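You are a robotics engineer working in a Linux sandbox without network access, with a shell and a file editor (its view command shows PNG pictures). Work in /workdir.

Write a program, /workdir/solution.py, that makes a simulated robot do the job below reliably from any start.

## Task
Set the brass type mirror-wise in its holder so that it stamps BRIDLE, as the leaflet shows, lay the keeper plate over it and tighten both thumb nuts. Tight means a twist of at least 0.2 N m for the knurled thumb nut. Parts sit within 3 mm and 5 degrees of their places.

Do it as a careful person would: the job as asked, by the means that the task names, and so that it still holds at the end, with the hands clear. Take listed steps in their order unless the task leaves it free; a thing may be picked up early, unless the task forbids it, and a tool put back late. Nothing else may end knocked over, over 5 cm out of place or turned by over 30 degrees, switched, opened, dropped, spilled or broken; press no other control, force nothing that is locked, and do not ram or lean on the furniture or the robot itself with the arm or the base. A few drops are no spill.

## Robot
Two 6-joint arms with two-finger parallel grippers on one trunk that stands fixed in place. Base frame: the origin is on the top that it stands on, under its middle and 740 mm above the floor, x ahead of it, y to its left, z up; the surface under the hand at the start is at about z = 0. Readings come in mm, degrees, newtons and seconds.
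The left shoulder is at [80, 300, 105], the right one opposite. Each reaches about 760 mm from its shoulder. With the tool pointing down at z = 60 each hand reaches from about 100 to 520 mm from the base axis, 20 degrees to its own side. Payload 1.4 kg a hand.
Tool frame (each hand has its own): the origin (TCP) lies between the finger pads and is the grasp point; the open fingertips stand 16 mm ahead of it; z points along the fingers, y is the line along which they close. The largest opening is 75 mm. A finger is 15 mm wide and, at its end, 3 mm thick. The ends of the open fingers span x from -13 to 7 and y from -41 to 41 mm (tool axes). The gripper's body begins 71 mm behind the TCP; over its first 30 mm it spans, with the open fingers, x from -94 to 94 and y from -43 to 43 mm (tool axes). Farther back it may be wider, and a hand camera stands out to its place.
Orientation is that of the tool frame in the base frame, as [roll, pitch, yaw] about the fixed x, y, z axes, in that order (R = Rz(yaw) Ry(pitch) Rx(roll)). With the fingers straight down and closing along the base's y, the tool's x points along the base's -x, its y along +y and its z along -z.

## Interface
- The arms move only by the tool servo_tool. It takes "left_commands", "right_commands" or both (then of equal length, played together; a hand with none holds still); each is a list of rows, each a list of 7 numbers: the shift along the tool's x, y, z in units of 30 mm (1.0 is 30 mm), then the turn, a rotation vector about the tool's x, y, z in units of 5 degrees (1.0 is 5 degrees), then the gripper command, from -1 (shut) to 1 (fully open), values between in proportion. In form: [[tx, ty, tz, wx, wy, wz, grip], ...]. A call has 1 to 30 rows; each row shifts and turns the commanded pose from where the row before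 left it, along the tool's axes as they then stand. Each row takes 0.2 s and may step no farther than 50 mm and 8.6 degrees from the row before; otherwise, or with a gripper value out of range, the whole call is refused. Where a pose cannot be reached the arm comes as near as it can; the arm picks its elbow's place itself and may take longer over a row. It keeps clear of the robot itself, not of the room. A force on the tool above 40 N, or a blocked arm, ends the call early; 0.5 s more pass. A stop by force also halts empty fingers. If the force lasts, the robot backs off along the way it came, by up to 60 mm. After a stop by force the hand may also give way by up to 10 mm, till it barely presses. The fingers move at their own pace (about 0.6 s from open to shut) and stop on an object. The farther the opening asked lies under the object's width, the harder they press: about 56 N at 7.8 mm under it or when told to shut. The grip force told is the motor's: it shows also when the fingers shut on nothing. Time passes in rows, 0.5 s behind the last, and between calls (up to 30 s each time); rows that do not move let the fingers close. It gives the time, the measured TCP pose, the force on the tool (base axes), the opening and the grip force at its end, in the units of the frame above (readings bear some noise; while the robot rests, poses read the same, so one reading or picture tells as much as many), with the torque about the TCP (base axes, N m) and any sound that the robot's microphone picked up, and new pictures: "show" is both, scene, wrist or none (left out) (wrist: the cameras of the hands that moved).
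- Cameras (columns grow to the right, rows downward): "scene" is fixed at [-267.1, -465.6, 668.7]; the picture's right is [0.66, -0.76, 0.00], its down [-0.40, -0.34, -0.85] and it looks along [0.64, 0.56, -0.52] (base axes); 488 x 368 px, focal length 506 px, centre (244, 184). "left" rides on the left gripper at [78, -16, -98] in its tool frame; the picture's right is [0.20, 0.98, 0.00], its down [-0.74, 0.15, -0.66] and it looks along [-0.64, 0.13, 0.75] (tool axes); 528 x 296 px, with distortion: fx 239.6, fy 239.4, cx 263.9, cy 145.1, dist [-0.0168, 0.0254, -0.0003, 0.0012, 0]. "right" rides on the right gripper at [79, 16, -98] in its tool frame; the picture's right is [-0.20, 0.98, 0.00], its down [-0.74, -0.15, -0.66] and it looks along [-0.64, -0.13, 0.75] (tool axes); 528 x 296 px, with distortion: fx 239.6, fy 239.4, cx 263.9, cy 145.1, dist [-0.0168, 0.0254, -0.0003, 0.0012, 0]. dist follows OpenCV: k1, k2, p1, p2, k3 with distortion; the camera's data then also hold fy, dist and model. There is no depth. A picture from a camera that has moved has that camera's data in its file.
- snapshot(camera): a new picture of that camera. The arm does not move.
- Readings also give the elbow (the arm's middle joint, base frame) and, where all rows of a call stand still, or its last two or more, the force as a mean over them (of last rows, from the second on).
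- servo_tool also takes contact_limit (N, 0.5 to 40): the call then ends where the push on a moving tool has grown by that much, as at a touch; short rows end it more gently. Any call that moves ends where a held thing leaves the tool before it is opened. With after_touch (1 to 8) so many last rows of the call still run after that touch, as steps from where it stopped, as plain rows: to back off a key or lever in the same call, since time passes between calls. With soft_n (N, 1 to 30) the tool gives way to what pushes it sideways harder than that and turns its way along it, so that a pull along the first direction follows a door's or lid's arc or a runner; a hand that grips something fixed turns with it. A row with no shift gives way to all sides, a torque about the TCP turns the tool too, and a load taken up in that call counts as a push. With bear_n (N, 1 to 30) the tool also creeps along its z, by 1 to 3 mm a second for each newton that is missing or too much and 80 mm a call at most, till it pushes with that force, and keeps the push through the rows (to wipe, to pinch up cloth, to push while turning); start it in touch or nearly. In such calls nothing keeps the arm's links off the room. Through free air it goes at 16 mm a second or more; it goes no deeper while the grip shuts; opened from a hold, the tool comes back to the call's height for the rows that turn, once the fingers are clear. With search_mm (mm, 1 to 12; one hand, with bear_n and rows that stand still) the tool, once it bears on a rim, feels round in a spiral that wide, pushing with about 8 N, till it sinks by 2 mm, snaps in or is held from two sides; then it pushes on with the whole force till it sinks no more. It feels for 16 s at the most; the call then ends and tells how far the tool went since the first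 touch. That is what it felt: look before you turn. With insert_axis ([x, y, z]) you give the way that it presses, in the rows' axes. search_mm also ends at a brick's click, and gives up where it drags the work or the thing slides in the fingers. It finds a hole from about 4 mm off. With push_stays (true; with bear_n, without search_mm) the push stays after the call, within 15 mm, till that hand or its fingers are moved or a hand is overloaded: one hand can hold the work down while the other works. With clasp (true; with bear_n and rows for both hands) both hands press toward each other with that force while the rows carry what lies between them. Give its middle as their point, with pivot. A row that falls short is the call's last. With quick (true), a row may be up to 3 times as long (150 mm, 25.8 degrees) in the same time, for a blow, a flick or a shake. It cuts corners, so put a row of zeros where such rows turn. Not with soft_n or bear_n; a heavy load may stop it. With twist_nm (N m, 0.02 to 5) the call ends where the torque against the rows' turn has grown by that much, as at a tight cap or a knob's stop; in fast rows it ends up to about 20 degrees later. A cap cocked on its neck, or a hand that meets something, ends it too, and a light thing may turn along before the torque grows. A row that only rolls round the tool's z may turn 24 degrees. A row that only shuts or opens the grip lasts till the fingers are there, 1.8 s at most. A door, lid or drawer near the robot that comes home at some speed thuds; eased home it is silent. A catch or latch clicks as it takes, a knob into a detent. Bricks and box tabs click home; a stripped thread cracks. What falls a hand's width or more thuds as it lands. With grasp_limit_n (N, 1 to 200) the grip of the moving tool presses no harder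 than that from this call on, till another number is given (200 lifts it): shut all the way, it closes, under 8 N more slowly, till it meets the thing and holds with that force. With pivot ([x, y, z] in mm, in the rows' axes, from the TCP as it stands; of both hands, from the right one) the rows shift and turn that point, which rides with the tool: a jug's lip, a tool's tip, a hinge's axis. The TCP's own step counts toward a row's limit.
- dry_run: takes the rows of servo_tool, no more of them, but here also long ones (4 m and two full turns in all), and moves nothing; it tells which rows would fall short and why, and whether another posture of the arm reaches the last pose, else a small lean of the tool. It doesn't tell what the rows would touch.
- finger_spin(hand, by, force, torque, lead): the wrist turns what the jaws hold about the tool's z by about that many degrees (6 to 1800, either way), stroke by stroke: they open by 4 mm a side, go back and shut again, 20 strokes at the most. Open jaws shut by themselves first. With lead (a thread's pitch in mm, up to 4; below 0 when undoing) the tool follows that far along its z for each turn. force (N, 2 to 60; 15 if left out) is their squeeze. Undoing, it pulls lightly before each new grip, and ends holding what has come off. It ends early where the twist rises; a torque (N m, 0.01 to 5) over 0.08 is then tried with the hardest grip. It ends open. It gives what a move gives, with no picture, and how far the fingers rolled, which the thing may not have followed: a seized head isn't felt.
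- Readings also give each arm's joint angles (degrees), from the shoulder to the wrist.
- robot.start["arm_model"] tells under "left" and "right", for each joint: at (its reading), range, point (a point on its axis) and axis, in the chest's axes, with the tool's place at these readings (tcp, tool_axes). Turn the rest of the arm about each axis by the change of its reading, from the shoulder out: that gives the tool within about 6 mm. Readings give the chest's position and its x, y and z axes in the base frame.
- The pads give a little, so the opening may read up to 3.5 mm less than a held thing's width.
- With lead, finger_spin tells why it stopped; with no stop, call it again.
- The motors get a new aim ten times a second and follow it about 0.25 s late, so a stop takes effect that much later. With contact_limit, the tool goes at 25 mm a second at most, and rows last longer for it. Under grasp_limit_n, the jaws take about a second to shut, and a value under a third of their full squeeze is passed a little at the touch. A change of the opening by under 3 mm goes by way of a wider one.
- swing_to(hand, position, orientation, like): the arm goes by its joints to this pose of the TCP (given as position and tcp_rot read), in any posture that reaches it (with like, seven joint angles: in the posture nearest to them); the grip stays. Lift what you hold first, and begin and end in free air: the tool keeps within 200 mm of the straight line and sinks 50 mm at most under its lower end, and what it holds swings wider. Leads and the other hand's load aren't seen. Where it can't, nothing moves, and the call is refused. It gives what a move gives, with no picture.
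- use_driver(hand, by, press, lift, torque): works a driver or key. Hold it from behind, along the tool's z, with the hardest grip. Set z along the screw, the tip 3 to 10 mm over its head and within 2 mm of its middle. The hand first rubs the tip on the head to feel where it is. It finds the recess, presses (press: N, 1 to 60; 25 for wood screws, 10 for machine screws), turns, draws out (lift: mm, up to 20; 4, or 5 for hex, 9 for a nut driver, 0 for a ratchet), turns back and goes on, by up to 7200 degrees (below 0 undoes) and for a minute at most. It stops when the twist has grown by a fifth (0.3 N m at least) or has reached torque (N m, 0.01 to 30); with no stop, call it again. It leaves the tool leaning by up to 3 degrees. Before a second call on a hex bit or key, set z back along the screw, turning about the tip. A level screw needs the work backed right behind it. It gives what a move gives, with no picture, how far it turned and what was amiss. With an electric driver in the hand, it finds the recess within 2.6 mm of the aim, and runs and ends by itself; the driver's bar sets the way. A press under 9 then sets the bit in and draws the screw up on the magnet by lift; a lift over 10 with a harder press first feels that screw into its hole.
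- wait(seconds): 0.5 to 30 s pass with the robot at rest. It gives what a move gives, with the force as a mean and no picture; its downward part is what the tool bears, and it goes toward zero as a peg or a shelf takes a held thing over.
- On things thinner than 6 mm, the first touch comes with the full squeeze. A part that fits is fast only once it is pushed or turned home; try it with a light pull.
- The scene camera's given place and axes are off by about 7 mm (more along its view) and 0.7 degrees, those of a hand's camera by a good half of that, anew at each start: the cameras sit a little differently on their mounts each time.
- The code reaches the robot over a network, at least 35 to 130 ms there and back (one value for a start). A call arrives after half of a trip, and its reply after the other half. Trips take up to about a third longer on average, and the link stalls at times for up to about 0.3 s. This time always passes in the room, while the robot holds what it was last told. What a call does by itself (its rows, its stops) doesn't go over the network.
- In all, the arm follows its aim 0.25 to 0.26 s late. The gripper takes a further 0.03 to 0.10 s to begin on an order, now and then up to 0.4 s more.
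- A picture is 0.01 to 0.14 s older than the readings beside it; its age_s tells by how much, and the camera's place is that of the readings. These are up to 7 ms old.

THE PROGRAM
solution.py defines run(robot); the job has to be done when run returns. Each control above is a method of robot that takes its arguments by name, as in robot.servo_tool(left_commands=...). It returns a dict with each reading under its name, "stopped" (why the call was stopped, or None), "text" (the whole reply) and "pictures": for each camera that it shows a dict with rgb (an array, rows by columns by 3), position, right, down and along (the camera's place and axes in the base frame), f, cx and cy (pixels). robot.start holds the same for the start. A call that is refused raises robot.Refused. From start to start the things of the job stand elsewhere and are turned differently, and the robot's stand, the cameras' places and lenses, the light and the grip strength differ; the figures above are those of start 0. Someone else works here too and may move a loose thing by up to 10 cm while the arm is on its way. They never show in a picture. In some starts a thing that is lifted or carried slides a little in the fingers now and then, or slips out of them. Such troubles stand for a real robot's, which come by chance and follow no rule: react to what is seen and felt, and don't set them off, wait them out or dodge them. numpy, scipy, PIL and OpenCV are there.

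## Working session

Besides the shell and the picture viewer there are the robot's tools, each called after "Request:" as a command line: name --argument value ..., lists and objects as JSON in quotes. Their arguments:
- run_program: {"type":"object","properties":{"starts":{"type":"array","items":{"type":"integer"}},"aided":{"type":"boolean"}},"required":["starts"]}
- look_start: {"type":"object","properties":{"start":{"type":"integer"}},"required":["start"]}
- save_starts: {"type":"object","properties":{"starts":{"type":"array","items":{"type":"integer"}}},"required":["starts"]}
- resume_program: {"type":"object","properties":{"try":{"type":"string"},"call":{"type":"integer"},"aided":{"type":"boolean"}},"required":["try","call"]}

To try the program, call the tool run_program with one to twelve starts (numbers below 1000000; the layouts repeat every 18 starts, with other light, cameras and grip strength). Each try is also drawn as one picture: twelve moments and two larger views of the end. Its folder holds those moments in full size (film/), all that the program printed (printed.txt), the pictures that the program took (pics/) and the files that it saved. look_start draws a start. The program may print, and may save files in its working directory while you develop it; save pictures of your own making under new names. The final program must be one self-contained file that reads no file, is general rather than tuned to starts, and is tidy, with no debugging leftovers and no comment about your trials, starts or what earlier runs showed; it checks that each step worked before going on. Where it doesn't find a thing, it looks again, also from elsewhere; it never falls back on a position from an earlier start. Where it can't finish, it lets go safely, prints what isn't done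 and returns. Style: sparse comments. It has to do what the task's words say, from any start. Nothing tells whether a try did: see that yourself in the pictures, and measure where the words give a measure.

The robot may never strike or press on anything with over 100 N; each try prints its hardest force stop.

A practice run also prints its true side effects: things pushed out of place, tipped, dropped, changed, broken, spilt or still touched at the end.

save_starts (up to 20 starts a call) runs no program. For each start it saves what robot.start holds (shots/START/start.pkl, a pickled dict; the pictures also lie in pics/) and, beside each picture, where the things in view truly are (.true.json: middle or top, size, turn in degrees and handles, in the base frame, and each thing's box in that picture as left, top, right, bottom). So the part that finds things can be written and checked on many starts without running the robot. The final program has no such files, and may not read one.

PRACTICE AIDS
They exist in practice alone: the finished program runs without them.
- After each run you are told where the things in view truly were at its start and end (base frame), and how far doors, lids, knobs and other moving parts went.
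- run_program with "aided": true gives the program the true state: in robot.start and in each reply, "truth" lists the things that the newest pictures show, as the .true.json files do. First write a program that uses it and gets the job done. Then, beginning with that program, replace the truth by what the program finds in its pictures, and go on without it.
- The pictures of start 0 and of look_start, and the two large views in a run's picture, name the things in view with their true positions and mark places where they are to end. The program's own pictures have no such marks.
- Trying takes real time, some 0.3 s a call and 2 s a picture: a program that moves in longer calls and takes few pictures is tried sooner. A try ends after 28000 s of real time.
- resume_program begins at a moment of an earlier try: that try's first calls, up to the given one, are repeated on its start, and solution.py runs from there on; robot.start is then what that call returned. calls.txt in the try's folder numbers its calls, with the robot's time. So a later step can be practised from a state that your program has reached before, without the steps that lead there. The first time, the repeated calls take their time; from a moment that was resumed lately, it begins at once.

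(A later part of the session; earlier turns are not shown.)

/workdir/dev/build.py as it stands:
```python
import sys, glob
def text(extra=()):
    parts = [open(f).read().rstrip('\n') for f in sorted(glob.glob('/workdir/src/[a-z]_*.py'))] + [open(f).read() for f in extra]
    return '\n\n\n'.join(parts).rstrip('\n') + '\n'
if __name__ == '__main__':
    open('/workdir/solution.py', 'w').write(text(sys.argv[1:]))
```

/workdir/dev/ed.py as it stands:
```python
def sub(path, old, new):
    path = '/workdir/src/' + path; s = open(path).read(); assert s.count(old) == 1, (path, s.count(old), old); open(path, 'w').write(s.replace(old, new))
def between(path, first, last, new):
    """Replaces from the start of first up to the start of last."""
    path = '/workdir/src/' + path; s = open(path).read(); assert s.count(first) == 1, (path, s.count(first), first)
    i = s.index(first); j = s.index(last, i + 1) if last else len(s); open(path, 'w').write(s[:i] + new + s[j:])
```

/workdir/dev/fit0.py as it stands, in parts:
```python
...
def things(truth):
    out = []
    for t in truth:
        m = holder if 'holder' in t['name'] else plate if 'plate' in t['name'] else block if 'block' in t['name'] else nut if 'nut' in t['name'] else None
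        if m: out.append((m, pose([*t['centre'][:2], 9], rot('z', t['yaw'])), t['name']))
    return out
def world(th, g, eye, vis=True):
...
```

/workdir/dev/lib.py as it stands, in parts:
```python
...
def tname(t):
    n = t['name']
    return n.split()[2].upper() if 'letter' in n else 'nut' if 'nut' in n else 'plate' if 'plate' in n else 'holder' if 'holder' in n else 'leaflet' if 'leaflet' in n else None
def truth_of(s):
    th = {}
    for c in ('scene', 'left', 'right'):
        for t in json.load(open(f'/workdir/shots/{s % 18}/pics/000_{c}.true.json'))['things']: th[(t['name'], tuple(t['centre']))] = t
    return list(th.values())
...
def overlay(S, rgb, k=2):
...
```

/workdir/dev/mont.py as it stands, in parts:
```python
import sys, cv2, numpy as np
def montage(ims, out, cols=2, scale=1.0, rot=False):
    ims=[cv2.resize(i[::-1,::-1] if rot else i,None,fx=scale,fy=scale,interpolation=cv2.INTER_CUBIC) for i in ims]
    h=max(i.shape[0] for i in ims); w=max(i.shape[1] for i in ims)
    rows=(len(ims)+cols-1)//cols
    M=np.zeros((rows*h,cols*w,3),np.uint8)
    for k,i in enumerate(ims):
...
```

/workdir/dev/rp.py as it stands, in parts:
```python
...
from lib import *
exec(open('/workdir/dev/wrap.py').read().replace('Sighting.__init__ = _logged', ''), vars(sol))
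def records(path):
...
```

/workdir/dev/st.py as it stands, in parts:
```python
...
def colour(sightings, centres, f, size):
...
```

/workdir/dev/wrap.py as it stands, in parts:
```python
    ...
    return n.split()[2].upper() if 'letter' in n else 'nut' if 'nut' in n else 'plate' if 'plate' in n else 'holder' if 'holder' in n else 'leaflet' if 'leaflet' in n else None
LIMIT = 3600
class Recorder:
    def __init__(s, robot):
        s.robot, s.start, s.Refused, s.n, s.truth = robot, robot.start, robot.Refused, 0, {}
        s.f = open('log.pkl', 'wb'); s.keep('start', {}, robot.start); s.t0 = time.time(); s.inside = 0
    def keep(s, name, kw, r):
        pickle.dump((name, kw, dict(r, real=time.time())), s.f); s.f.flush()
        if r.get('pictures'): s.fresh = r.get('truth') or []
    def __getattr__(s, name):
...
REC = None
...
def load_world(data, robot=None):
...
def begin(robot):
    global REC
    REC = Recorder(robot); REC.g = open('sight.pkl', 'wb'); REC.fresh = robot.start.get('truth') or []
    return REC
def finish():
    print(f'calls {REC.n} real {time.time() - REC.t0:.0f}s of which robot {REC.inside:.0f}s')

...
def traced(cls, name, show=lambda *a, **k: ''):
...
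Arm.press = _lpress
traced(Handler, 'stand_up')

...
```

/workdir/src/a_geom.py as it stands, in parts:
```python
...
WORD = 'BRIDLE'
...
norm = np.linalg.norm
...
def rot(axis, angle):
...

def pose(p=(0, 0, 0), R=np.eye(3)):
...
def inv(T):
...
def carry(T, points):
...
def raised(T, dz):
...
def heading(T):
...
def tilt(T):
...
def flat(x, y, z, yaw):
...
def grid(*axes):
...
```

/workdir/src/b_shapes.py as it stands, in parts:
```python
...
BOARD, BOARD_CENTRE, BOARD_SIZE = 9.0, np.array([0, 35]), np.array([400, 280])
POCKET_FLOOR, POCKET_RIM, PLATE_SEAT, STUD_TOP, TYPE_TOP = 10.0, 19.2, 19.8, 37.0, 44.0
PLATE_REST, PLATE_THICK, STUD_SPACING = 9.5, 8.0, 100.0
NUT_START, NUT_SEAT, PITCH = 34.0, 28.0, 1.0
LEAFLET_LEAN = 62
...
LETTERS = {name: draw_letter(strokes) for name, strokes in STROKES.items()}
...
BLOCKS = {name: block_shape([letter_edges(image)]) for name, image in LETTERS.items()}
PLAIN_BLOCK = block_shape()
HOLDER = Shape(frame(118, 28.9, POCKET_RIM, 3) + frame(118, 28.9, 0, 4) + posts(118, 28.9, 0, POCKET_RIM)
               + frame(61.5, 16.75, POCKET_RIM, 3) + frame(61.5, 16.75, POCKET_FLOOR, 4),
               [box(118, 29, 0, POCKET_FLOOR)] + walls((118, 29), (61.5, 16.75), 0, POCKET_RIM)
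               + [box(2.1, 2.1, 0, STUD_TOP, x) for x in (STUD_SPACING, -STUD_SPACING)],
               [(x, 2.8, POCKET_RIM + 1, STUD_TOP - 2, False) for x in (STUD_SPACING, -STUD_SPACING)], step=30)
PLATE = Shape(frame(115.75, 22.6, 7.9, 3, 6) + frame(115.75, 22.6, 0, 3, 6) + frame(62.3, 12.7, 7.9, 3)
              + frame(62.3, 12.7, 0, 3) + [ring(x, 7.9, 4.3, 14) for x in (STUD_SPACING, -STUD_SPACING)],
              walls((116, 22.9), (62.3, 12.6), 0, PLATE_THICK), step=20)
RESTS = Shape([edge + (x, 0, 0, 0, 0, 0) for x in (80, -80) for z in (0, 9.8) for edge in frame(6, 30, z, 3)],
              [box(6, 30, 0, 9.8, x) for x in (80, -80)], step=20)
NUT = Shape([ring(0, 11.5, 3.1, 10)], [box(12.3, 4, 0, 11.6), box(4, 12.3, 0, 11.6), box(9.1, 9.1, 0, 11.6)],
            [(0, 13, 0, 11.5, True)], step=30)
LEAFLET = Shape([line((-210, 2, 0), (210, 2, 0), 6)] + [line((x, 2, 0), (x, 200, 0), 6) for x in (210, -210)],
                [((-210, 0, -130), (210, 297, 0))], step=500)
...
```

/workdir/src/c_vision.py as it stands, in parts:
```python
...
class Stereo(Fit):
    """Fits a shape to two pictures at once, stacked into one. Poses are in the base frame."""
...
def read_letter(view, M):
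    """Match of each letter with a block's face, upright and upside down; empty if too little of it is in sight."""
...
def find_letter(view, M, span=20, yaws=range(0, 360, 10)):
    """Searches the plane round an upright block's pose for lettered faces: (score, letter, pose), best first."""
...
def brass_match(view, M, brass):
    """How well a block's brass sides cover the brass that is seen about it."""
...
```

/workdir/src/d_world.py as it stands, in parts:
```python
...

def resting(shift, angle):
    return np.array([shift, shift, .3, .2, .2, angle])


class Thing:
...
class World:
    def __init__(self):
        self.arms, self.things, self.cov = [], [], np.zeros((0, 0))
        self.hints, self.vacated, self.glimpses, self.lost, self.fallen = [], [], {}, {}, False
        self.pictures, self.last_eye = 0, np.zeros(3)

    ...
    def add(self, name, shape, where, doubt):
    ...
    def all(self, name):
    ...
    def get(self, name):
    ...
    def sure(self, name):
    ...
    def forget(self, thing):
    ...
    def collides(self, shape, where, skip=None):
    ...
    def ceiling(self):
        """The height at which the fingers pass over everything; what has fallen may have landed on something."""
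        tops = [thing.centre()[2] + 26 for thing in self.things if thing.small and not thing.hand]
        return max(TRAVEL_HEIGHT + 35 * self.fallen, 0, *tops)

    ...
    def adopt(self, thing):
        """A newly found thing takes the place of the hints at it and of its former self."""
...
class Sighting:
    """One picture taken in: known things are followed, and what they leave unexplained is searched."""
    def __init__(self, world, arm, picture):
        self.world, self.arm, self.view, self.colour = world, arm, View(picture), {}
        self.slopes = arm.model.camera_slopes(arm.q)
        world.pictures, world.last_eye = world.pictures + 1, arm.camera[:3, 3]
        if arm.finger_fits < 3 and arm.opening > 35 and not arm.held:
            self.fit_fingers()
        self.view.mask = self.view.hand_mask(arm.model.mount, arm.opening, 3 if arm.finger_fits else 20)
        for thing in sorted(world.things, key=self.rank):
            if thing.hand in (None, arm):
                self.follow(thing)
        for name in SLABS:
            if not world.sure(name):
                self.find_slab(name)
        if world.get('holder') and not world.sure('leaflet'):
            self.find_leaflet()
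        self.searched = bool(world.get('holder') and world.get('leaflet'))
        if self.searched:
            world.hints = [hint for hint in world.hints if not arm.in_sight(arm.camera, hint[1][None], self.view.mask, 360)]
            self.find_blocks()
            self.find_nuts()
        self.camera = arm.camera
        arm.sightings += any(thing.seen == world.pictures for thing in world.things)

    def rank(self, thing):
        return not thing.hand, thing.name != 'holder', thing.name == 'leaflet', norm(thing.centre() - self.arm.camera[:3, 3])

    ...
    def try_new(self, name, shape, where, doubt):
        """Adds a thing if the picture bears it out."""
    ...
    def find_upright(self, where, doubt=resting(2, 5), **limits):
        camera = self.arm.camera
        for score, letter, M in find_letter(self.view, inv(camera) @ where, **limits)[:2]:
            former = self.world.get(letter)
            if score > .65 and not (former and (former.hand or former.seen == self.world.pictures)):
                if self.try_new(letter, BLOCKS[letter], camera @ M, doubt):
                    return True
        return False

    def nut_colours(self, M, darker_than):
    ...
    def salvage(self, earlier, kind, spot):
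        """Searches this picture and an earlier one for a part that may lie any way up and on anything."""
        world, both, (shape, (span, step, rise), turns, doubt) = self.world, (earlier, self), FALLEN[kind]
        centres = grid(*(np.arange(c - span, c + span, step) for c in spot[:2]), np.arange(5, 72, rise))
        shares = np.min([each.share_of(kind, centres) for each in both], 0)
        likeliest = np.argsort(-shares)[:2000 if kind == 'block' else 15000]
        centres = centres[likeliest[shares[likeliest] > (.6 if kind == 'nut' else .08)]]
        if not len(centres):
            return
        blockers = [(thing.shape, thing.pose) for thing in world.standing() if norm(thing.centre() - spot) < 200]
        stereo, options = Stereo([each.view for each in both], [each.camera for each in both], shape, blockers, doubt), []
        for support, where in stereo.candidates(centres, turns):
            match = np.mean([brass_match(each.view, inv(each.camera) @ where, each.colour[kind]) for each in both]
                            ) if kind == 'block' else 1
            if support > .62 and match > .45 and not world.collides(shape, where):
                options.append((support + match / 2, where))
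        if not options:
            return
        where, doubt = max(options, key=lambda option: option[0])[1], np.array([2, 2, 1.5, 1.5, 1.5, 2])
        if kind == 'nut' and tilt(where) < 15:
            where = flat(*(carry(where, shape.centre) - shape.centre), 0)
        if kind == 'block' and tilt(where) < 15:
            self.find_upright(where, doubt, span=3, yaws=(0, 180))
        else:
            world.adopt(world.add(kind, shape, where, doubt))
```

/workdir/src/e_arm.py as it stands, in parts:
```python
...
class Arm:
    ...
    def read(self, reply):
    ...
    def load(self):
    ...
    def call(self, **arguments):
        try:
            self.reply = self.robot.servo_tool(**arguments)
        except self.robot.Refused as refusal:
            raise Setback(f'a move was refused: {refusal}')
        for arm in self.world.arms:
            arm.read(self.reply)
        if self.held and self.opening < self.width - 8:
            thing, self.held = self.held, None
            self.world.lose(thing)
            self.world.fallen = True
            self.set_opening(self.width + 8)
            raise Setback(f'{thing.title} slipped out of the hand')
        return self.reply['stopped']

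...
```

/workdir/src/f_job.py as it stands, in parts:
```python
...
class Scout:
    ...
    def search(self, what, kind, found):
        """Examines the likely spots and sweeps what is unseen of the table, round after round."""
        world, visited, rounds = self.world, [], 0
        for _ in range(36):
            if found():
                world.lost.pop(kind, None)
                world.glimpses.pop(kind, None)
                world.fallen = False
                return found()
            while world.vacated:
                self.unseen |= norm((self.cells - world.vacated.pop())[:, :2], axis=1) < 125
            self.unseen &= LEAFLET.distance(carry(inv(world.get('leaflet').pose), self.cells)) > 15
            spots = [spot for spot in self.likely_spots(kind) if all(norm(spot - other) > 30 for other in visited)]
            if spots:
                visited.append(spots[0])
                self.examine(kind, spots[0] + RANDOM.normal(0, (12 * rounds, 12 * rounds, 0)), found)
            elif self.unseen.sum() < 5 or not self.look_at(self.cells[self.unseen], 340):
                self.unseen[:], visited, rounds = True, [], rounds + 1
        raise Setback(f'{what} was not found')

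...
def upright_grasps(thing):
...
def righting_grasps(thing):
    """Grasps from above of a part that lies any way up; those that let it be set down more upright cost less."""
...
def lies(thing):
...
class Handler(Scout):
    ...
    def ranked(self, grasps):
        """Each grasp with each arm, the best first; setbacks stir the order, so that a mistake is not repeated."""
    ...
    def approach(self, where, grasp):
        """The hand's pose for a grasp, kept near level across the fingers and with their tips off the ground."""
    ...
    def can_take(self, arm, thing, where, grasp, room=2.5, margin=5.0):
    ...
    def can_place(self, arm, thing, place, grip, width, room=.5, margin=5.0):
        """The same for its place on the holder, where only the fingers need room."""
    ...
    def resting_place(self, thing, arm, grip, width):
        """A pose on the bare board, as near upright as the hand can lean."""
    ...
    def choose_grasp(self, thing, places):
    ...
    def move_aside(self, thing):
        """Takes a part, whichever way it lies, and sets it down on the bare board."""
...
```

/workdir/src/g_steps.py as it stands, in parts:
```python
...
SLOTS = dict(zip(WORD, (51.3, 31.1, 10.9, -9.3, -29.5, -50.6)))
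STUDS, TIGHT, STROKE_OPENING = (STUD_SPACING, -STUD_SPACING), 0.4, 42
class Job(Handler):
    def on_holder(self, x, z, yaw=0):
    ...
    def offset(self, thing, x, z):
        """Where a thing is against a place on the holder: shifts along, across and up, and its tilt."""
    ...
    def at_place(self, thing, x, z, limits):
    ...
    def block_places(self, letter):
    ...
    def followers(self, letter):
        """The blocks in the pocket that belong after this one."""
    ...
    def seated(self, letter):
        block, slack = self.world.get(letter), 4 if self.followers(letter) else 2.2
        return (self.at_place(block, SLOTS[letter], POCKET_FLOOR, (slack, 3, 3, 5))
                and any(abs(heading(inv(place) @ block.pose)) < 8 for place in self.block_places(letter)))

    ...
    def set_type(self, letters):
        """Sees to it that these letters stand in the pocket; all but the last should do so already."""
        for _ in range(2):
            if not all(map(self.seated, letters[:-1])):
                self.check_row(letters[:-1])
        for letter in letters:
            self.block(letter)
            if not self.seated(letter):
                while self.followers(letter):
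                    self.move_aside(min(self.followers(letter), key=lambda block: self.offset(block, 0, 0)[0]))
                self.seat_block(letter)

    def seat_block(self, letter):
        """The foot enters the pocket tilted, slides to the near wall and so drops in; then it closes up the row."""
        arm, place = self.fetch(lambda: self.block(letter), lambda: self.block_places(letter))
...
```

View /tmp/s0.png

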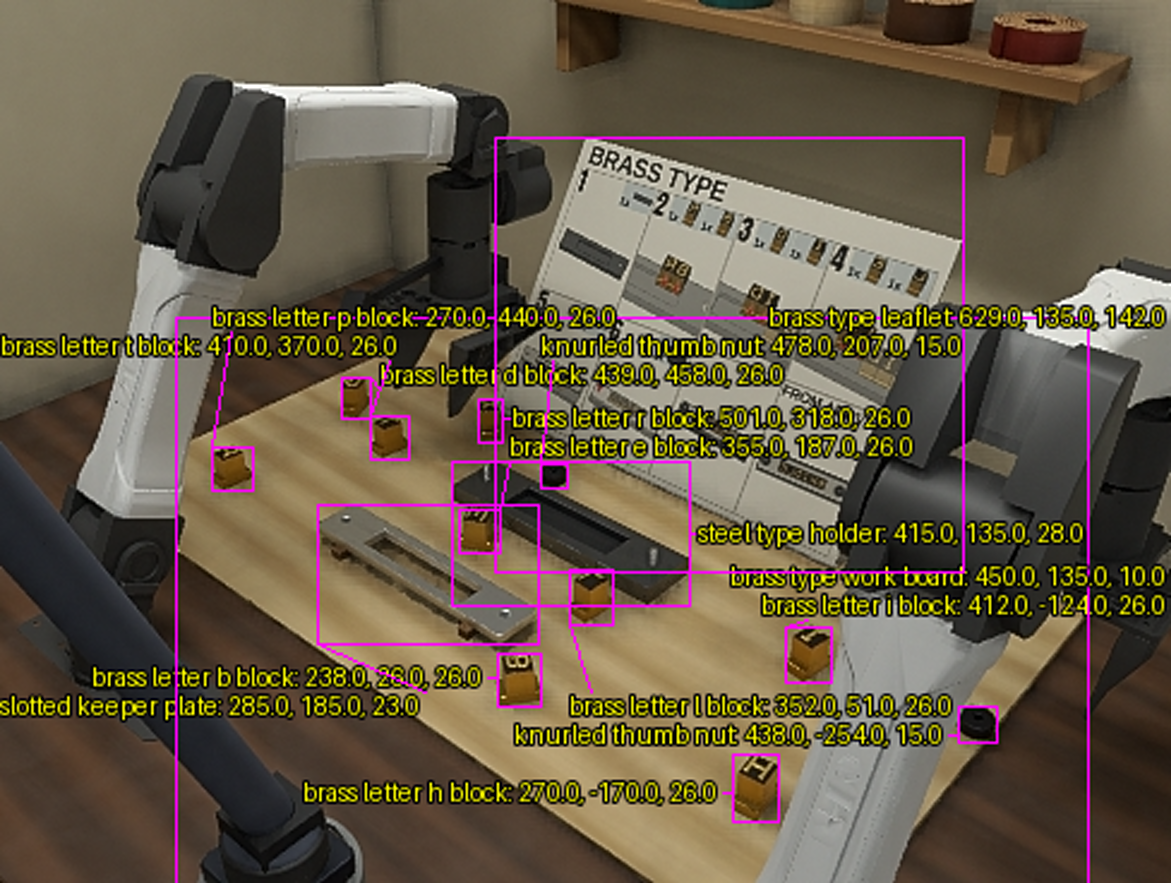

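```bash
cd /workdir/dev; cat > /tmp/e1.py <<'EOF'
import sys; sys.path.insert(0, '/workdir/dev')
from ed import *
sub('g_steps.py', """        block, slack = self.world.get(letter), 4 if self.followers(letter) else 2.2
        return (self.at_place(block, SLOTS[letter], POCKET_FLOOR, (slack, 3, 3, 5))
""", """        block = self.world.get(letter)
        return (self.at_place(block, SLOTS[letter], POCKET_FLOOR, (3.5, 3, 3, 5))
""")
sub('g_steps.py', """            self.block(letter)
            if not self.seated(letter):
                while self.followers(letter):
                    self.move_aside(min(self.followers(letter), key=lambda block: self.offset(block, 0, 0)[0]))
                self.seat_block(letter)
""", """            if not self.seated(letter):
                self.block(letter)
            if not self.seated(letter):
                for block in reversed(self.followers(letter)):
                    self.move_aside(block)
                self.seat_block(letter)
""")
sub('d_world.py', "[], [], {}, {}, False", "[], [], {}, {}, None")
sub('d_world.py', "35 * self.fallen, 0, *tops)", "(35 if self.fallen else 0), 0, *tops)")
sub('e_arm.py', "self.world.fallen = True", "self.world.fallen = thing.kind")
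sub('f_job.py', "                world.fallen = False\n", "                world.fallen = None if world.fallen == kind else world.fallen\n")
EOF
python3 /tmp/e1.py; cat t11.py; cat t12.py; cat st2.py; sed -n 1,70p st.py | head -30
```

```text
from lib import *
def log(r):
    out=[]
    with open(f'/workdir/runs/{r}/log.pkl','rb') as f:
        while True:
            try: out.append(pickle.load(f))
            except Exception: return out
def rd(r,n):
    a,b,c=r[n+'_tcp_rot']; return pose(r[n+'_position'], rot('z',c)@rot('y',b)@rot('x',a))
def jac(q,side):
    T=forward(q,side); J=np.zeros((6,6))
    for j in range(6):
        U=forward(q+1e-3*np.eye(6)[j],side); J[:3,j]=(U[:3,3]-T[:3,3])/np.radians(1e-3)/1000; J[3:,j]=turn_of(U@inv(T))/1e-3
    return J
if __name__=='__main__':
  for run in sys.argv[1:]:
    L=log(run); n='left'; aim=rd(L[0][2],n); X=[];Y=[];Q=[]
    for name,kw,r in L[1:]:
        rows=kw.get(n+'_commands')
        if not rows: continue
        for row in rows: aim=aim@twist(np.array(row[:6])*(30,30,30,5,5,5))
        T=rd(r,n); q=inverse(T,1); qc=inverse(aim,1)
        if qc is None: continue
        tau=jac(q,1).T@np.r_[r[n+'_contact_force'],r[n+'_moment']]
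        X.append(np.radians(qc-q));Y.append(tau);Q.append(q)
        if len(X)%6==0: print(len(X), 'aim-read', aim[:3,3]-T[:3,3], turn_of(aim@inv(T)), 'dq', qc-q, 'tau', tau)
    X,Y,Q=map(np.array,(X,Y,Q))
    near=np.abs(np.diff(Q,axis=0)).max(1)<8
    dX,dY=np.diff(X,axis=0)[near],np.diff(Y,axis=0)[near]
    print(run,'K',[(round(float(-(dX[:,j]@dY[:,j])/(dX[:,j]@dX[:,j])),1), round(float(np.corrcoef(dX[:,j],dY[:,j])[0,1]),2)) for j in range(6)], 'std dq', np.degrees(dX.std(0)))
from rp import *
R=records('/workdir/runs/013_start5/sight.pkl'); S=redo(R[-1]); w=S.world
job=sol.Job.__new__(sol.Job); job.world=w; job.arms=w.arms
plate=w.get('plate'); print([(t.name,t.pose[:3,3].round(0),round(heading(t.pose))) for t in w.things], w.hints)
for g in grasps_of(plate):
    for arm in w.arms:
        T=plate.pose@g.pose; q=arm.model.joints(T,0)
        hand=arm.outline(T,64,None)
        print(arm.name,turn_of(g.pose@pose(R=DOWN)).round(), None if q is None else q.round(), None if q is None else round(arm.clearance(q,64,None,[plate]),1), (hand[:,2]-w.ground(hand)).min().round(1), job.can_take(arm,plate,plate.pose,g))
print(job.final_grasps(plate,[job.on_holder(0, PLATE_SEAT, yaw) for yaw in (0, 180)]))
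for a in w.arms: print(a.name,a.q)
from st import *
from t11 import log, rd
L = log('017_start5')
for i in range(304, 311): print(i, rd(L[i][2], 'left')[:3, 3], round(heading(rd(L[i][2], 'left'))), L[i][2]['left_gripper_width'], len(L[i][1].get('left_commands', [])), L[i][2]['stopped'])
for p in ((74, 75), (75, 76), (76, 77), (74, 76)): case('017_start5', p, 'plate', (344, 129, 24), (-10, 5))
from rp import *
import copy
class Stereo(Fit):
    def __init__(self, sightings, shape, things):
        self.eyes = [(inv(s.camera), Fit(s.view, shape, np.eye(4), np.eye(6), [(t.shape, inv(s.camera) @ t.pose) for t in things])) for s in sightings]
        self.view, self.shape, self.things = copy.copy(sightings[0].view), shape, things
        self.view.image, self.view.tensors = np.vstack([s.view.image for s in sightings]), {}
    def edges(self, M):
        parts = [fit.edges(back @ M) for back, fit in self.eyes]
        uv, normal, motion = map(np.concatenate, zip(*parts))
        uv[len(parts[0][0]):, 1] += self.view.size[1]
        return uv, normal, motion
    def scan(self, centres, R):
        middle, score = centres.mean(0), 0
        for back, fit in self.eyes:
            M = back @ pose(middle - R @ self.shape.centre, R)
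            rows = self.shape.outline(inv(M)[:3, 3])
            rows = rows[::1 + len(rows) // 70]
            points = carry(M, rows[:, :3])
            tangent = fit.view.project(points + rows[:, 3:] @ M[:3, :3].T) - fit.view.project(points)
            normal = tangent[:, ::-1] * (-1, 1) / (norm(tangent, axis=1)[:, None] + 1e-9)
            score = score + fit.view.agreement(fit.view.project(points + ((centres - middle) @ back[:3, :3].T)[:, None]), normal, 1.6)
        return score.max(), pose(centres[score.argmax()] - R @ self.shape.centre, R)
    def locate(self, centres, turns, doubt, keep=16):
        found = []
        t = time.time(); cand = sorted((self.scan(centres, R) for R in turns), key=lambda o: -o[0])[:keep]; t1 = time.time()
        for s, where in cand:
            Fit.__init__(self, self.view, self.shape, where, np.diag(np.square(doubt)))
            self.best(1)
            found.append((self.support, self.count, s, self.M))
```

```bash
cd /workdir/dev; cat > t24.py <<'EOF'
from rp import *
def sight(R, i, centre, kind):
    first = pickle.loads(R[0][1])['world']['pictures']
    n, data, name, pic, truth = R[i - 1 - first]; w = sol.load_world(data); arm = next(a for a in w.arms if a.name == name)
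    for t in list(w.things):
        if t.kind == kind and (norm(t.centre() - centre) < 25 or t.name == 'block' or kind == 'plate'): w.things.remove(t)
    w.hints = []; w.fallen = kind
    return Sighting(w, arm, pic), truth
CASES = [('017_start16', (27, 28), 'block', (400, 229, 26)), ('017_start16', (31, 32), 'block', (485, 184, 46)), ('017_start16', (37, 38), 'block', (452, 24, 46)),
 ('017_start16', (41, 42), 'block', (532, 65, 19)), ('017_start3', (23, 24), 'block', (401, 283, 23)), ('017_start12', (22, 23), 'block', (387, 239, 46)), ('017_start12', (23, 24), 'block', (387, 239, 46)),
 ('017_start11', (21, 22), 'nut', (352, 199, 43)), ('017_start11', (17, 18), 'nut', (349, 49, 43)), ('017_start5', (74, 75), 'plate', (344, 129, 24)), ('017_start5', (76, 77), 'plate', (344, 129, 24))]
def case(c):
    run, pics, kind, centre = c; R = records(f'/workdir/runs/{run}/sight.pkl'); centre = np.array(centre, float)
    (a, _), (b, truth) = (sight(R, i, centre, kind) for i in pics); w = b.world
    out = f'{run} {pics} {kind} hints {[(k, s.round()) for k, s in a.world.hints]} {[(k, s.round()) for k, s in w.hints]}'
    near = [s for k, s in w.hints + a.world.hints if k == kind and norm(s - centre) < 130]
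    spot = min(near, key=lambda s: norm(s - centre)) if near else centre + (20, -25, 0)
    had = list(w.things); t = time.time()
    if not any(th.kind == kind and norm(th.centre() - centre) < 15 for th in w.things): b.salvage(a, kind, spot)
    out += f' {time.time() - t:.1f}s\n'
    job = sol.Job.__new__(sol.Job); job.world, job.arms = w, w.arms
    job.cells = grid(np.arange(120, 590, 25), np.arange(-340, 600, 25), (BOARD + 15,)); job.bare = np.ones(len(job.cells), bool)
    for th in w.things:
        if th.kind == kind and (th not in had or norm(th.centre() - centre) < 15):
            out += f'    {th.name} {"new" if th not in had else "single view"} err {th.centre() - centre} tilt {tilt(th.pose):.0f} true tilt {[t["tilt"] for t in truth if norm(np.array(t["centre"]) - centre) < 6]}\n'
            t = time.time(); options = job.ranked(righting_grasps(th) if lies(th) else upright_grasps(th)); ok = []
            for room, (arm, g) in itertools.product((3, 1), options):
                if job.can_take(arm, th, th.pose, g, room):
                    where = job.resting_place(th, arm, g.pose, g.width)
                    T = job.approach(th.pose, g)
                    out += f'       room {room} {arm.name} width {g.width} cost {g.cost:.0f} steep {180 - tilt(T):.0f} lift {T[2, 3] - (th.pose @ g.pose)[2, 3]:.1f} rest {None if where is None else round(tilt(where))} ({len(options)} options, {time.time() - t:.1f}s)\n'
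                    if where is not None: break
    return out
from multiprocessing import Pool
with Pool(6) as p:
    for o in p.imap(case, CASES): print(o, end='')
EOF
nproc; python3 t24.py
```

```text
2Traceback (most recent call last):
  File "/workdir/dev/t24.py", line 1, in <module>
    from rp import *
  File "/workdir/dev/rp.py", line 3, in <module>
    exec(open('/workdir/dev/wrap.py').read().replace('Sighting.__init__ = _logged', ''), vars(sol))
    ~~~~^^^^^^^^^^^^^^^^^^^^^^^^^^^^^^^^^^^^^^^^^^^^^^^^^^^^^^^^^^^^^^^^^^^^^^^^^^^^^^^^^^^^^^^^^^^
  File "<string>", line 104, in <module>
  File "<string>", line 84, in traced
AttributeError: type object 'Handler' has no attribute 'stand_up'
```

```bash
cd /workdir/dev; python3 - <<'EOF'
s = open('wrap.py').read()
s = s.replace("print(", "say(").replace("traced(Handler, 'stand_up')", "traced(Handler, 'move_aside', lambda t: f'{t.name} {t.centre()} tilt {tilt(t.pose):.0f}')\ntraced(Scout, 'examine', lambda k, s, f: f'{k} {s}')\ntraced(Sighting, 'salvage', lambda e, k, s: f'{k} {s}')\ntraced(Job, 'check_row')\ntraced(Job, 'work_down')")
s = s.replace("LIMIT = 3600\n", """LIMIT = 3600
import builtins
LOG = None
def say(*a, **k): builtins.print(*a, file=LOG, flush=True)
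def print(*a, **k):
    if LOG: say(f'>>>> [{REC.n}]', *a)
    builtins.print(f'[{REC.n}]' if REC else '', *a)
""")
s = s.replace("    global REC\n", "    global REC, LOG\n    LOG = open('log.txt', 'w')\n")
s = s.replace("say(f'calls {REC.n}", "print(f'calls {REC.n}")
open('wrap.py', 'w').write(s)
EOF
python3 t24.py
```

```text
multiprocessing.pool.RemoteTraceback: 
"""
Traceback (most recent call last):
  File "/workdir/dev/t24.py", line 19, in case
    if not any(th.kind == kind and norm(th.centre() - centre) < 15 for th in w.things): b.salvage(a, kind, spot)
                                                                                        ~~~~~~~~~^^^^^^^^^^^^^^^
  File "<string>", line 93, in g
AttributeError: 'NoneType' object has no attribute 'n'
"""

The above exception was the direct cause of the following exception:

Traceback (most recent call last):
  File "/workdir/dev/t24.py", line 36, in <module>
    for o in p.imap(case, CASES): print(o, end='')
             ~~~~~~^^^^^^^^^^^^^
AttributeError: 'NoneType' object has no attribute 'n'
```

```bash
cd /workdir/dev; sed -i "s/^        say(f'\[{REC.n}\] {name}', show/        if REC is None: return f(self, *a, **k)\n&/" wrap.py; sed -i 's/Pool(6)/Pool(2)/' t24.py; python3 t24.py
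```

```text
017_start16 (27, 28) block hints [('block', array([401., 229.,  24.]))] [('block', array([408., 233.,  24.]))] 10.6s
    block new err [ 2.77  4.4  -0.52] tilt 179 true tilt [180]
       room 3 left width 20 cost 230 steep 41 lift 0.0 rest 100 (384 options, 0.1s)
017_start16 (31, 32) block hints [('block', array([495., 201.,  24.]))] [('block', array([505., 187.,  24.])), ('block', array([423., 243.,  24.]))] 10.2s
    D new err [ 4.36  4.72 -0.49] tilt 1 true tilt [0]
       room 3 left width 22 cost 10 steep 10 lift 0.0 rest 0 (72 options, 0.0s)
017_start16 (37, 38) block hints [('block', array([461.,  33.,  24.])), ('block', array([496., 202.,  24.]))] [('block', array([405., 238.,  24.])), ('block', array([464.,  14.,  24.]))] 8.6s
017_start16 (41, 42) block hints [('block', array([491., 199.,  24.])), ('block', array([533.,  65.,  24.]))] [('block', array([455.,  29.,  24.])), ('block', array([493., 209.,  24.])), ('block', array([534.,  63.,  24.]))] 8.4s
    block new err [ 4.57  3.91 -1.28] tilt 89 true tilt [90]
       room 3 left width 32 cost 106 steep 26 lift 0.0 rest 23 (320 options, 0.2s)
017_start3 (23, 24) block hints [('block', array([407., 286.,  24.]))] [('block', array([408., 283.,  24.]))] 9.1s
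    block new err [ 4.73  2.36 -0.58] tilt 105 true tilt [103]
       room 3 left width 20 cost 88 steep 35 lift 0.0 rest 30 (208 options, 0.1s)
017_start12 (22, 23) block hints [('block', array([387., 241.,  24.]))] [('block', array([399., 246.,  24.]))] 2.8s
017_start12 (23, 24) block hints [('block', array([399., 246.,  24.]))] [('block', array([399., 250.,  24.]))] 8.4s
    I new err [ 4.33  4.74 -0.99] tilt 0 true tilt [0]
       room 3 left width 20 cost 5 steep 0 lift 0.0 rest 0 (72 options, 0.0s)
017_start11 (21, 22) nut hints [] [] 1.9s
    nut new err [ 3.17  5.41 -0.25] tilt 0 true tilt [0]
       room 3 left width 26 cost 0 steep 0 lift 0.0 rest 0 (216 options, 0.0s)
017_start11 (17, 18) nut hints [] [] 1.0s
    nut new err [ 3.7   5.89 -0.31] tilt 0 true tilt [0]
       room 3 left width 26 cost 10 steep 10 lift 0.0 rest 0 (216 options, 0.0s)
017_start5 (74, 75) plate hints [] [] 9.9s
    plate new err [-6.3   3.55 -0.85] tilt 13 true tilt [13]
       room 3 left width 46 cost 0 steep 13 lift 0.0 rest 0 (20 options, 0.1s)
017_start5 (76, 77) plate hints [] [] 9.1s
    plate new err [-5.68  3.47 -1.47] tilt 14 true tilt [13]
       room 3 left width 46 cost 0 steep 14 lift 0.0 rest 0 (20 options, 0.1s)
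```

```bash
cd /workdir/dev; cat > t25.py <<'EOF'
from rp import *
exec(open('t24.py').read().split('def case')[0].split('from rp import *')[1])
ims = []
for c in (CASES[2], CASES[5]):
    run, pics, kind, centre = c; R = records(f'/workdir/runs/{run}/sight.pkl'); centre = np.array(centre, float)
    (a, _), (b, truth) = (sight(R, i, centre, kind) for i in pics); w = b.world
    print(c, [t for t in truth if norm(np.array(t['centre']) - centre) < 6])
    spot = min([s for k, s in w.hints + a.world.hints if k == kind], key=lambda s: norm(s - centre))
    cand = Stereo.candidates
    def logged(self, centres, turns):
        print(len(centres), 'nearest', norm(centres - centre - (4, 4, 0), axis=1).min())
        for s, where in cand(self, centres, turns):
            print('  ', round(s, 2), carry(where, PLAIN_BLOCK.centre) - centre, round(tilt(where)), round(heading(where)), [round(brass_match(e.view, inv(e.camera) @ where, e.colour[kind]), 2) for e in (a, b)], w.collides(PLAIN_BLOCK, where))
            yield s, where
    Stereo.candidates = logged
    fu = Sighting.find_upright
    def lfu(self, where, *k, **kw):
        print('  upright', [(round(s, 2), l) for s, l, _ in find_letter(self.view, inv(self.arm.camera) @ where, **kw)[:3]]); return fu(self, where, *k, **kw)
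    Sighting.find_upright = lfu
    b.salvage(a, kind, spot); Stereo.candidates = cand; Sighting.find_upright = fu
    first = pickle.loads(R[0][1])['world']['pictures']
    for e, i in zip((a, b), pics): ims.append(overlay(e, R[i - 1 - first][3]['rgb'], 1.4))
montage(ims, '/tmp/m.png', 2)
EOF
python3 t25.py
```

```text
('017_start16', (37, 38), 'block', (452, 24, 46)) [{'name': 'brass letter l block', 'centre': [452.0, 24.0, 46.0], 'size': [20.0, 32.0, 34.0], 'yaw': -106.0, 'tilt': 0, 'foot_top_z': [29.0, 63.0]}]
2000 nearest 1.4723402464952111
   0.85 [ 4.9   3.65 -0.32] 0 74 [np.float64(0.87), np.float64(0.74)] False
   0.52 [ 0.07  5.12 -2.56] 179 74 [np.float64(0.46), np.float64(0.53)] False
   0.43 [ 3.43  2.83 -4.67] 163 -111 [np.float64(0.52), np.float64(0.57)] True
   0.43 [ 5.1   3.57 -0.39] 5 167 [np.float64(0.63), np.float64(0.5)] False
   0.48 [ 3.94  4.12 -0.03] 79 68 [np.float64(0.49), np.float64(0.58)] False
   0.44 [-2.4  -2.28 -4.45] 46 -90 [np.float64(0.55), np.float64(0.74)] True
   0.45 [ 12.34   0.74 -18.92] 39 77 [np.float64(0.68), np.float64(0.51)] True
   0.34 [8.79 0.19 0.81] 87 -112 [np.float64(0.36), np.float64(0.1)] False
   0.39 [ 5.85  3.91 -0.59] 75 -106 [np.float64(0.4), np.float64(0.1)] False
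   0.41 [ 11.61   2.22 -16.1 ] 65 74 [np.float64(0.74), np.float64(0.47)] True
   0.36 [ 12.19  -2.02 -10.55] 19 76 [np.float64(0.59), np.float64(0.63)] True
   0.41 [  4.94  -4.7  -21.72] 164 50 [np.float64(0.52), np.float64(0.71)] True
   0.85 [ 4.89  3.62 -0.33] 0 74 [np.float64(0.87), np.float64(0.74)] False
   0.85 [ 4.89  3.65 -0.36] 0 74 [np.float64(0.87), np.float64(0.74)] False
   0.86 [ 4.92  3.64 -0.33] 0 -106 [np.float64(0.88), np.float64(0.74)] False
   0.35 [ 15.33  -0.23 -18.61] 111 83 [np.float64(0.56), np.float64(0.57)] True
  upright [(0.8, 'L'), (0.51, 'E'), (0.46, 'D')]
('017_start12', (22, 23), 'block', (387, 239, 46)) [{'name': 'brass letter i block', 'centre': [387.0, 239.0, 46.0], 'size': [20.0, 32.0, 34.0], 'yaw': 75.0, 'tilt': 0, 'foot_top_z': [29.0, 63.0]}]
393 nearest 1.607638746050507
   0.75 [ 4.23  4.45 -1.18] 1 73 [np.float64(0.27), np.float64(0.51)] False
   0.4 [ 5.47  3.37 -0.49] 67 68 [np.float64(0.14), np.float64(0.07)] True
   0.41 [-4.9   6.45 -4.11] 42 -107 [np.float64(0.09), np.float64(0.21)] True
   0.52 [  4.91   5.19 -12.64] 20 -108 [np.float64(0.1), np.float64(0.61)] True
   0.42 [  5.63   5.1  -17.47] 157 71 [np.float64(0.12), np.float64(0.31)] True
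   0.39 [-1.37  6.93 -2.65] 50 172 [np.float64(0.07), np.float64(0.18)] True
   0.35 [ 6.33  4.25 -1.08] 64 -23 [np.float64(0.11), np.float64(0.06)] False
   0.42 [-5.33  5.73 -5.53] 136 -108 [np.float64(0.12), np.float64(0.16)] True
   0.39 [  2.31  -4.84 -20.05] 47 -106 [np.float64(0.13), np.float64(0.32)] True
   0.42 [  0.26  10.73 -12.47] 70 -106 [np.float64(0.15), np.float64(0.23)] True
   0.51 [ 4.72  6.25 -0.95] 9 -105 [np.float64(0.16), np.float64(0.59)] False
   0.44 [ -0.07   9.13 -19.64] 145 -106 [np.float64(0.11), np.float64(0.35)] True
   0.4 [ 5.16  4.47 -6.22] 65 17 [np.float64(0.09), np.float64(0.06)] True
   0.41 [ 3.99  5.   -2.99] 3 163 [np.float64(0.0), np.float64(0.32)] True
   0.5 [  3.97  -3.58 -19.72] 19 167 [np.float64(0.01), np.float64(0.12)] True
   0.45 [5.72 2.79 3.16] 87 -108 [np.float64(0.08), np.float64(0.25)] False
```

View /tmp/m.png

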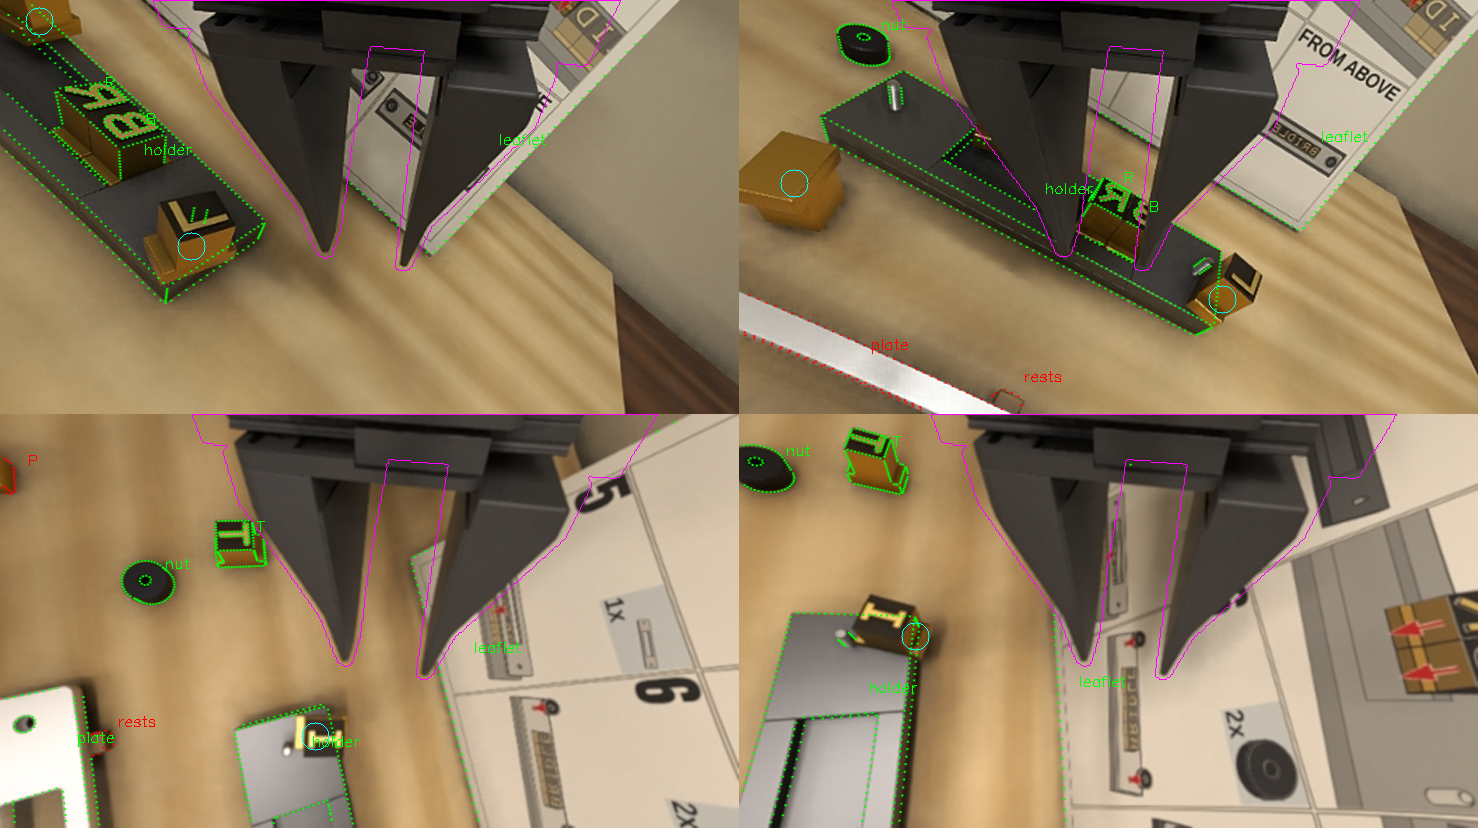

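```bash
cd /workdir/dev; cat > /tmp/e1.py <<'EOF'
import sys; sys.path.insert(0, '/workdir/dev')
from ed import *
sub('d_world.py', "if support > .62 and match > .45 and not", "if support > .6 and support + match / 2 > .88 and not")
between('d_world.py', "        where, doubt = max(options", None, '''        where = max(options, key=lambda option: option[0])[1]
        if kind == 'nut' and tilt(where) < 10:
            where = flat(*(carry(where, shape.centre) - shape.centre), 0)
        thing = world.add(kind, shape, where, SALVAGED)
        world.adopt(thing)
        if kind == 'block' and not self.identify(thing):
            earlier.identify(thing)

    def identify(self, block):
        """Gives a block its letter if that can be read."""
        scores = read_letter(self.view, inv(self.camera) @ block.pose)
        for (letter, spin), score in scores.items():
            if score > max(.7, *(other + .08 for (rival, _), other in scores.items() if rival != letter)) and self.may_be(letter):
                self.world.forget(block)
                self.world.adopt(self.world.add(letter, BLOCKS[letter], block.pose @ flat(0, 0, 0, spin), SALVAGED))
                return True
        return False
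''')
sub('d_world.py', """            former = self.world.get(letter)
            if score > .65 and not (former and (former.hand or former.seen == self.world.pictures)):
                if self.try_new(letter, BLOCKS[letter], camera @ M, doubt):
                    return True
        return False
""", """            if score > .65 and self.may_be(letter) and self.try_new(letter, BLOCKS[letter], camera @ M, doubt):
                return True
        return False

    def may_be(self, letter):
        return not any(block.hand or block.seen == self.world.pictures for block in self.world.all(letter))
""")
sub('d_world.py', """        self.camera = arm.camera
""", """        self.camera = arm.camera
        for block in world.sure('block'):
            if block.seen == world.pictures and not block.hand:
                self.identify(block)
""")
sub('d_world.py', "}\n\n\ndef resting", "}\nSALVAGED = np.array([2, 2, 1.5, 1.5, 1.5, 2])\n\n\ndef resting")
EOF
python3 /tmp/e1.py; python3 t24.py | grep -v room
```

```text
017_start16 (27, 28) block hints [('block', array([401., 229.,  24.]))] [('block', array([408., 233.,  24.]))] 12.0s
    block new err [ 2.77  4.4  -0.52] tilt 179 true tilt [180]
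017_start16 (31, 32) block hints [('block', array([495., 201.,  24.]))] [('block', array([505., 187.,  24.])), ('block', array([423., 243.,  24.]))] 10.7s
    D new err [ 4.74  4.69 -1.04] tilt 1 true tilt [0]multiprocessing.pool.RemoteTraceback: 
"""
Traceback (most recent call last):
  File "/workdir/dev/t24.py", line 19, in case
    if not any(th.kind == kind and norm(th.centre() - centre) < 15 for th in w.things): b.salvage(a, kind, spot)
                                                                                        ~~~~~~~~~^^^^^^^^^^^^^^^
  File "<string>", line 93, in g
  File "/tmp/sol.py", line 1104, in salvage
    earlier.identify(thing)
    ~~~~~~~~~~~~~~~~^^^^^^^
  File "/tmp/sol.py", line 1111, in identify
    self.world.forget(block)
    ~~~~~~~~~~~~~~~~~^^^^^^^
  File "/tmp/sol.py", line 777, in forget
    self.things.remove(thing)
    ~~~~~~~~~~~~~~~~~~^^^^^^^
ValueError: list.remove(x): x not in list
"""

The above exception was the direct cause of the following exception:

Traceback (most recent call last):
  File "/workdir/dev/t24.py", line 36, in <module>
    for o in p.imap(case, CASES): print(o, end='')
             ~~~~~~^^^^^^^^^^^^^
ValueError: list.remove(x): x not in list
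```

```bash
cd /workdir/dev; sed -i 's/^    had = list(w.things); t = time.time()/    had = list(w.things); t = time.time(); a.world = w/' t24.py; python3 t24.py | grep -v room | cut -c1-110
cat > t26.py <<'EOF'
"""grasp feasibility on all layouts from the truth"""
from lib import *
def fake(s):
    st = pickle.load(open(f'/workdir/shots/{s}/start.pkl', 'rb')); robot = types.SimpleNamespace(start=st)
    job = Job.__new__(Job); w = job.world = World(); job.arms = [Arm(robot, w, side) for side in (1, -1)]
    job.cells = grid(np.arange(120, 590, 25), np.arange(-340, 600, 25), (BOARD + 15,)); job.bare = np.ones(len(job.cells), bool)
    T = truth_of(s); h = next(t for t in T if tname(t) == 'holder')
    H = flat(*h['centre'][:2], BOARD, -90); w.add('holder', HOLDER, H, resting(1, 1))
    w.add('leaflet', LEAFLET, H @ pose((0, 118, 1), rot('x', LEAFLET_LEAN)), resting(1, 1))
    for t in T:
        n = tname(t)
        if n == 'plate':
            p = w.add(n, PLATE, flat(*t['centre'][:2], BOARD + PLATE_REST, t['yaw']), resting(1, 1)); w.add('rests', RESTS, raised(p.pose, -PLATE_REST), resting(1, 1))
        elif n == 'nut': w.add(n, NUT, flat(*t['centre'][:2], t['foot_top_z'][0], 0), resting(1, 1))
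        elif n in LETTERS and t['tilt'] < 5: w.add(n, BLOCKS[n], flat(*t['centre'][:2], t['foot_top_z'][0], t['yaw']), resting(1, 1))
    return job
def desc(job, thing, places):
    t = time.time()
    try: arm, g = job.choose_grasp(thing, places)
    except Setback as e: return f'{thing.name}:FAIL({e})'
    direct = any(job.can_place(arm, thing, p, g.pose, g.width) for p in places)
    return f"{thing.name}:{arm.name[0]}{g.width}/{g.cost:.0f}{'' if direct else '+via'}" + (f'({time.time() - t:.0f}s)' if time.time() - t > 4 else '')
def one(s):
    job = fake(s); w = job.world; out = []
    for L in WORD:
        b = w.get(L)
        if b is None: out.append(L + '?'); b = w.add(L, BLOCKS[L], flat(0, 0, 0, 0), resting(1, 1))
        else: out.append(desc(job, b, job.block_places(L)))
        b.pose = job.block_places(L)[0]
    p = w.get('plate'); out.append(desc(job, p, [job.on_holder(0, PLATE_SEAT, y) for y in (0, 180)])); p.pose = job.on_holder(0, PLATE_SEAT)
    for x, nut in zip(STUDS, sorted(w.all('nut'), key=lambda n: n.pose[1, 3])):
        out.append(desc(job, nut, [job.on_holder(x, NUT_START, y) for y in range(0, 360, 15)])); nut.pose = job.on_holder(x, NUT_START)
    return f'{s} ' + ' '.join(out)
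if __name__ == '__main__':
    from multiprocessing import Pool
    with Pool(2) as p:
        for o in p.imap(one, range(18)): print(o)
EOF
python3 t26.py
```

```text
017_start16 (27, 28) block hints [('block', array([401., 229.,  24.]))] [('block', array([408., 233.,  24.]))]
    block new err [ 2.77  4.4  -0.52] tilt 179 true tilt [180]
017_start16 (31, 32) block hints [('block', array([495., 201.,  24.]))] [('block', array([505., 187.,  24.])),
    D new err [ 4.74  4.69 -1.04] tilt 1 true tilt [0]
017_start16 (37, 38) block hints [('block', array([461.,  33.,  24.])), ('block', array([496., 202.,  24.]))] 
    L new err [ 4.92  3.64 -0.33] tilt 0 true tilt [0]
017_start16 (41, 42) block hints [('block', array([491., 199.,  24.])), ('block', array([533.,  65.,  24.]))] 
    block new err [ 4.57  3.91 -1.28] tilt 89 true tilt [90]
017_start3 (23, 24) block hints [('block', array([407., 286.,  24.]))] [('block', array([408., 283.,  24.]))] 
    block new err [ 4.73  2.36 -0.58] tilt 105 true tilt [103]
017_start12 (22, 23) block hints [('block', array([387., 241.,  24.]))] [('block', array([399., 246.,  24.]))]
    I new err [ 4.23  4.45 -1.18] tilt 1 true tilt [0]
017_start12 (23, 24) block hints [('block', array([399., 246.,  24.]))] [('block', array([399., 250.,  24.]))]
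    I new err [ 4.17  4.5  -0.75] tilt 0 true tilt [0]
017_start11 (21, 22) nut hints [] [] 1.9s
    nut new err [ 3.17  5.41 -0.25] tilt 12 true tilt [0]
017_start11 (17, 18) nut hints [] [] 1.0s
    nut new err [ 3.7   5.89 -0.31] tilt 0 true tilt [0]
017_start5 (74, 75) plate hints [] [] 9.5s
    plate new err [-6.3   3.55 -0.85] tilt 13 true tilt [13]
017_start5 (76, 77) plate hints [] [] 9.1s
    plate new err [-5.68  3.47 -1.47] tilt 14 true tilt [13]
0 B:l22/0 R:l20/25+via I:r22/0+via D:l22/0 L:l22/0 E:l22/30 plate:l46/0 nut:r26/10 nut:l26/0
1 B:r22/30 R? I:r20/5+via D:l22/0 L:r22/0+via E:l22/0 plate:l46/0 nut:l26/0 nut:l26/0
2 B:r22/0+via R:l22/20 I:l22/40 D:l22/10 L:l22/40 E:l22/40 plate:l46/10 nut:r26/10 nut:l26/10
3 B:l22/0 R:l22/10+via I:l22/40 D:l20/5+via L:l22/40 E:l20/5+via plate:l46/0 nut:l26/0 nut:l26/0
4 B:r22/0+via R:l22/10+via I:l22/0 D:l22/40 L:l22/0 E:l22/0+via plate:l46/0 nut:r26/10 nut:l26/10
5 B? R:l22/20 I:r22/20+via D:l22/10 L:r22/0+via E:l22/0 plate:l46/10 nut:r26/20 nut:l26/0
6 B:l20/25 R:l22/0+via I:l22/10 D:l22/40 L:l22/40 E:l22/20+via plate:l46/10 nut:r26/10 nut:l26/10
7 B:l22/20 R? I:l22/40 D:l22/0 L:r22/0+via E:l22/0 plate:l46/10 nut:r26/10 nut:l26/0
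8 B:l22/30+via R:l22/0+via I:r22/0+via D:l22/0 L:l22/40 E:l22/10+via plate:l46/10 nut:r26/20 nut:l26/10
9 B:r20/35 R:l22/10 I:l22/0 D:l22/0 L:r22/0+via E? plate:l46/0 nut:r26/10 nut:l26/0
10 B:l22/10 R:l22/0+via I? D:l22/0 L:l22/0 E:l22/10 plate:l46/0 nut:l26/0 nut:l26/0
11 B:r22/20 R:l22/10 I:l22/10 D:l22/0 L:r22/0+via E:l22/10 plate:l46/0 nut:l26/0 nut:l26/0
12 B:r22/20 R:l22/10 I:l22/40 D:l22/30+via L:l22/40 E:l22/40 plate:l46/0 nut:l26/0 nut:l26/0
13 B:r22/0+via R:l22/20 I:r22/20+via D:l22/40 L:r22/0+via E:l22/0 plate:l46/10 nut:r26/10 nut:l26/0
14 B:r20/35 R:l22/0+via I:r20/5+via D:l22/0 L:r22/0+via E:l22/10+via plate:l46/10 nut:r26/10 nut:l26/20
15 B:r20/5+via R:l22/20 I:r22/0+via D:l22/40 L:r22/0+via E:l22/10+via plate:l46/10 nut:r26/10 nut:l26/0
16 B:l22/40 R:l22/0 I:r20/35+via D:l22/0 L:l22/40 E:l22/10 plate:l46/0 nut:r26/20 nut:l26/10
17 B:l22/0 R:l22/10 I:l22/40 D:l22/0 L:l22/40 E:l22/10+via plate:l46/0 nut:r26/0 nut:l26/0
```

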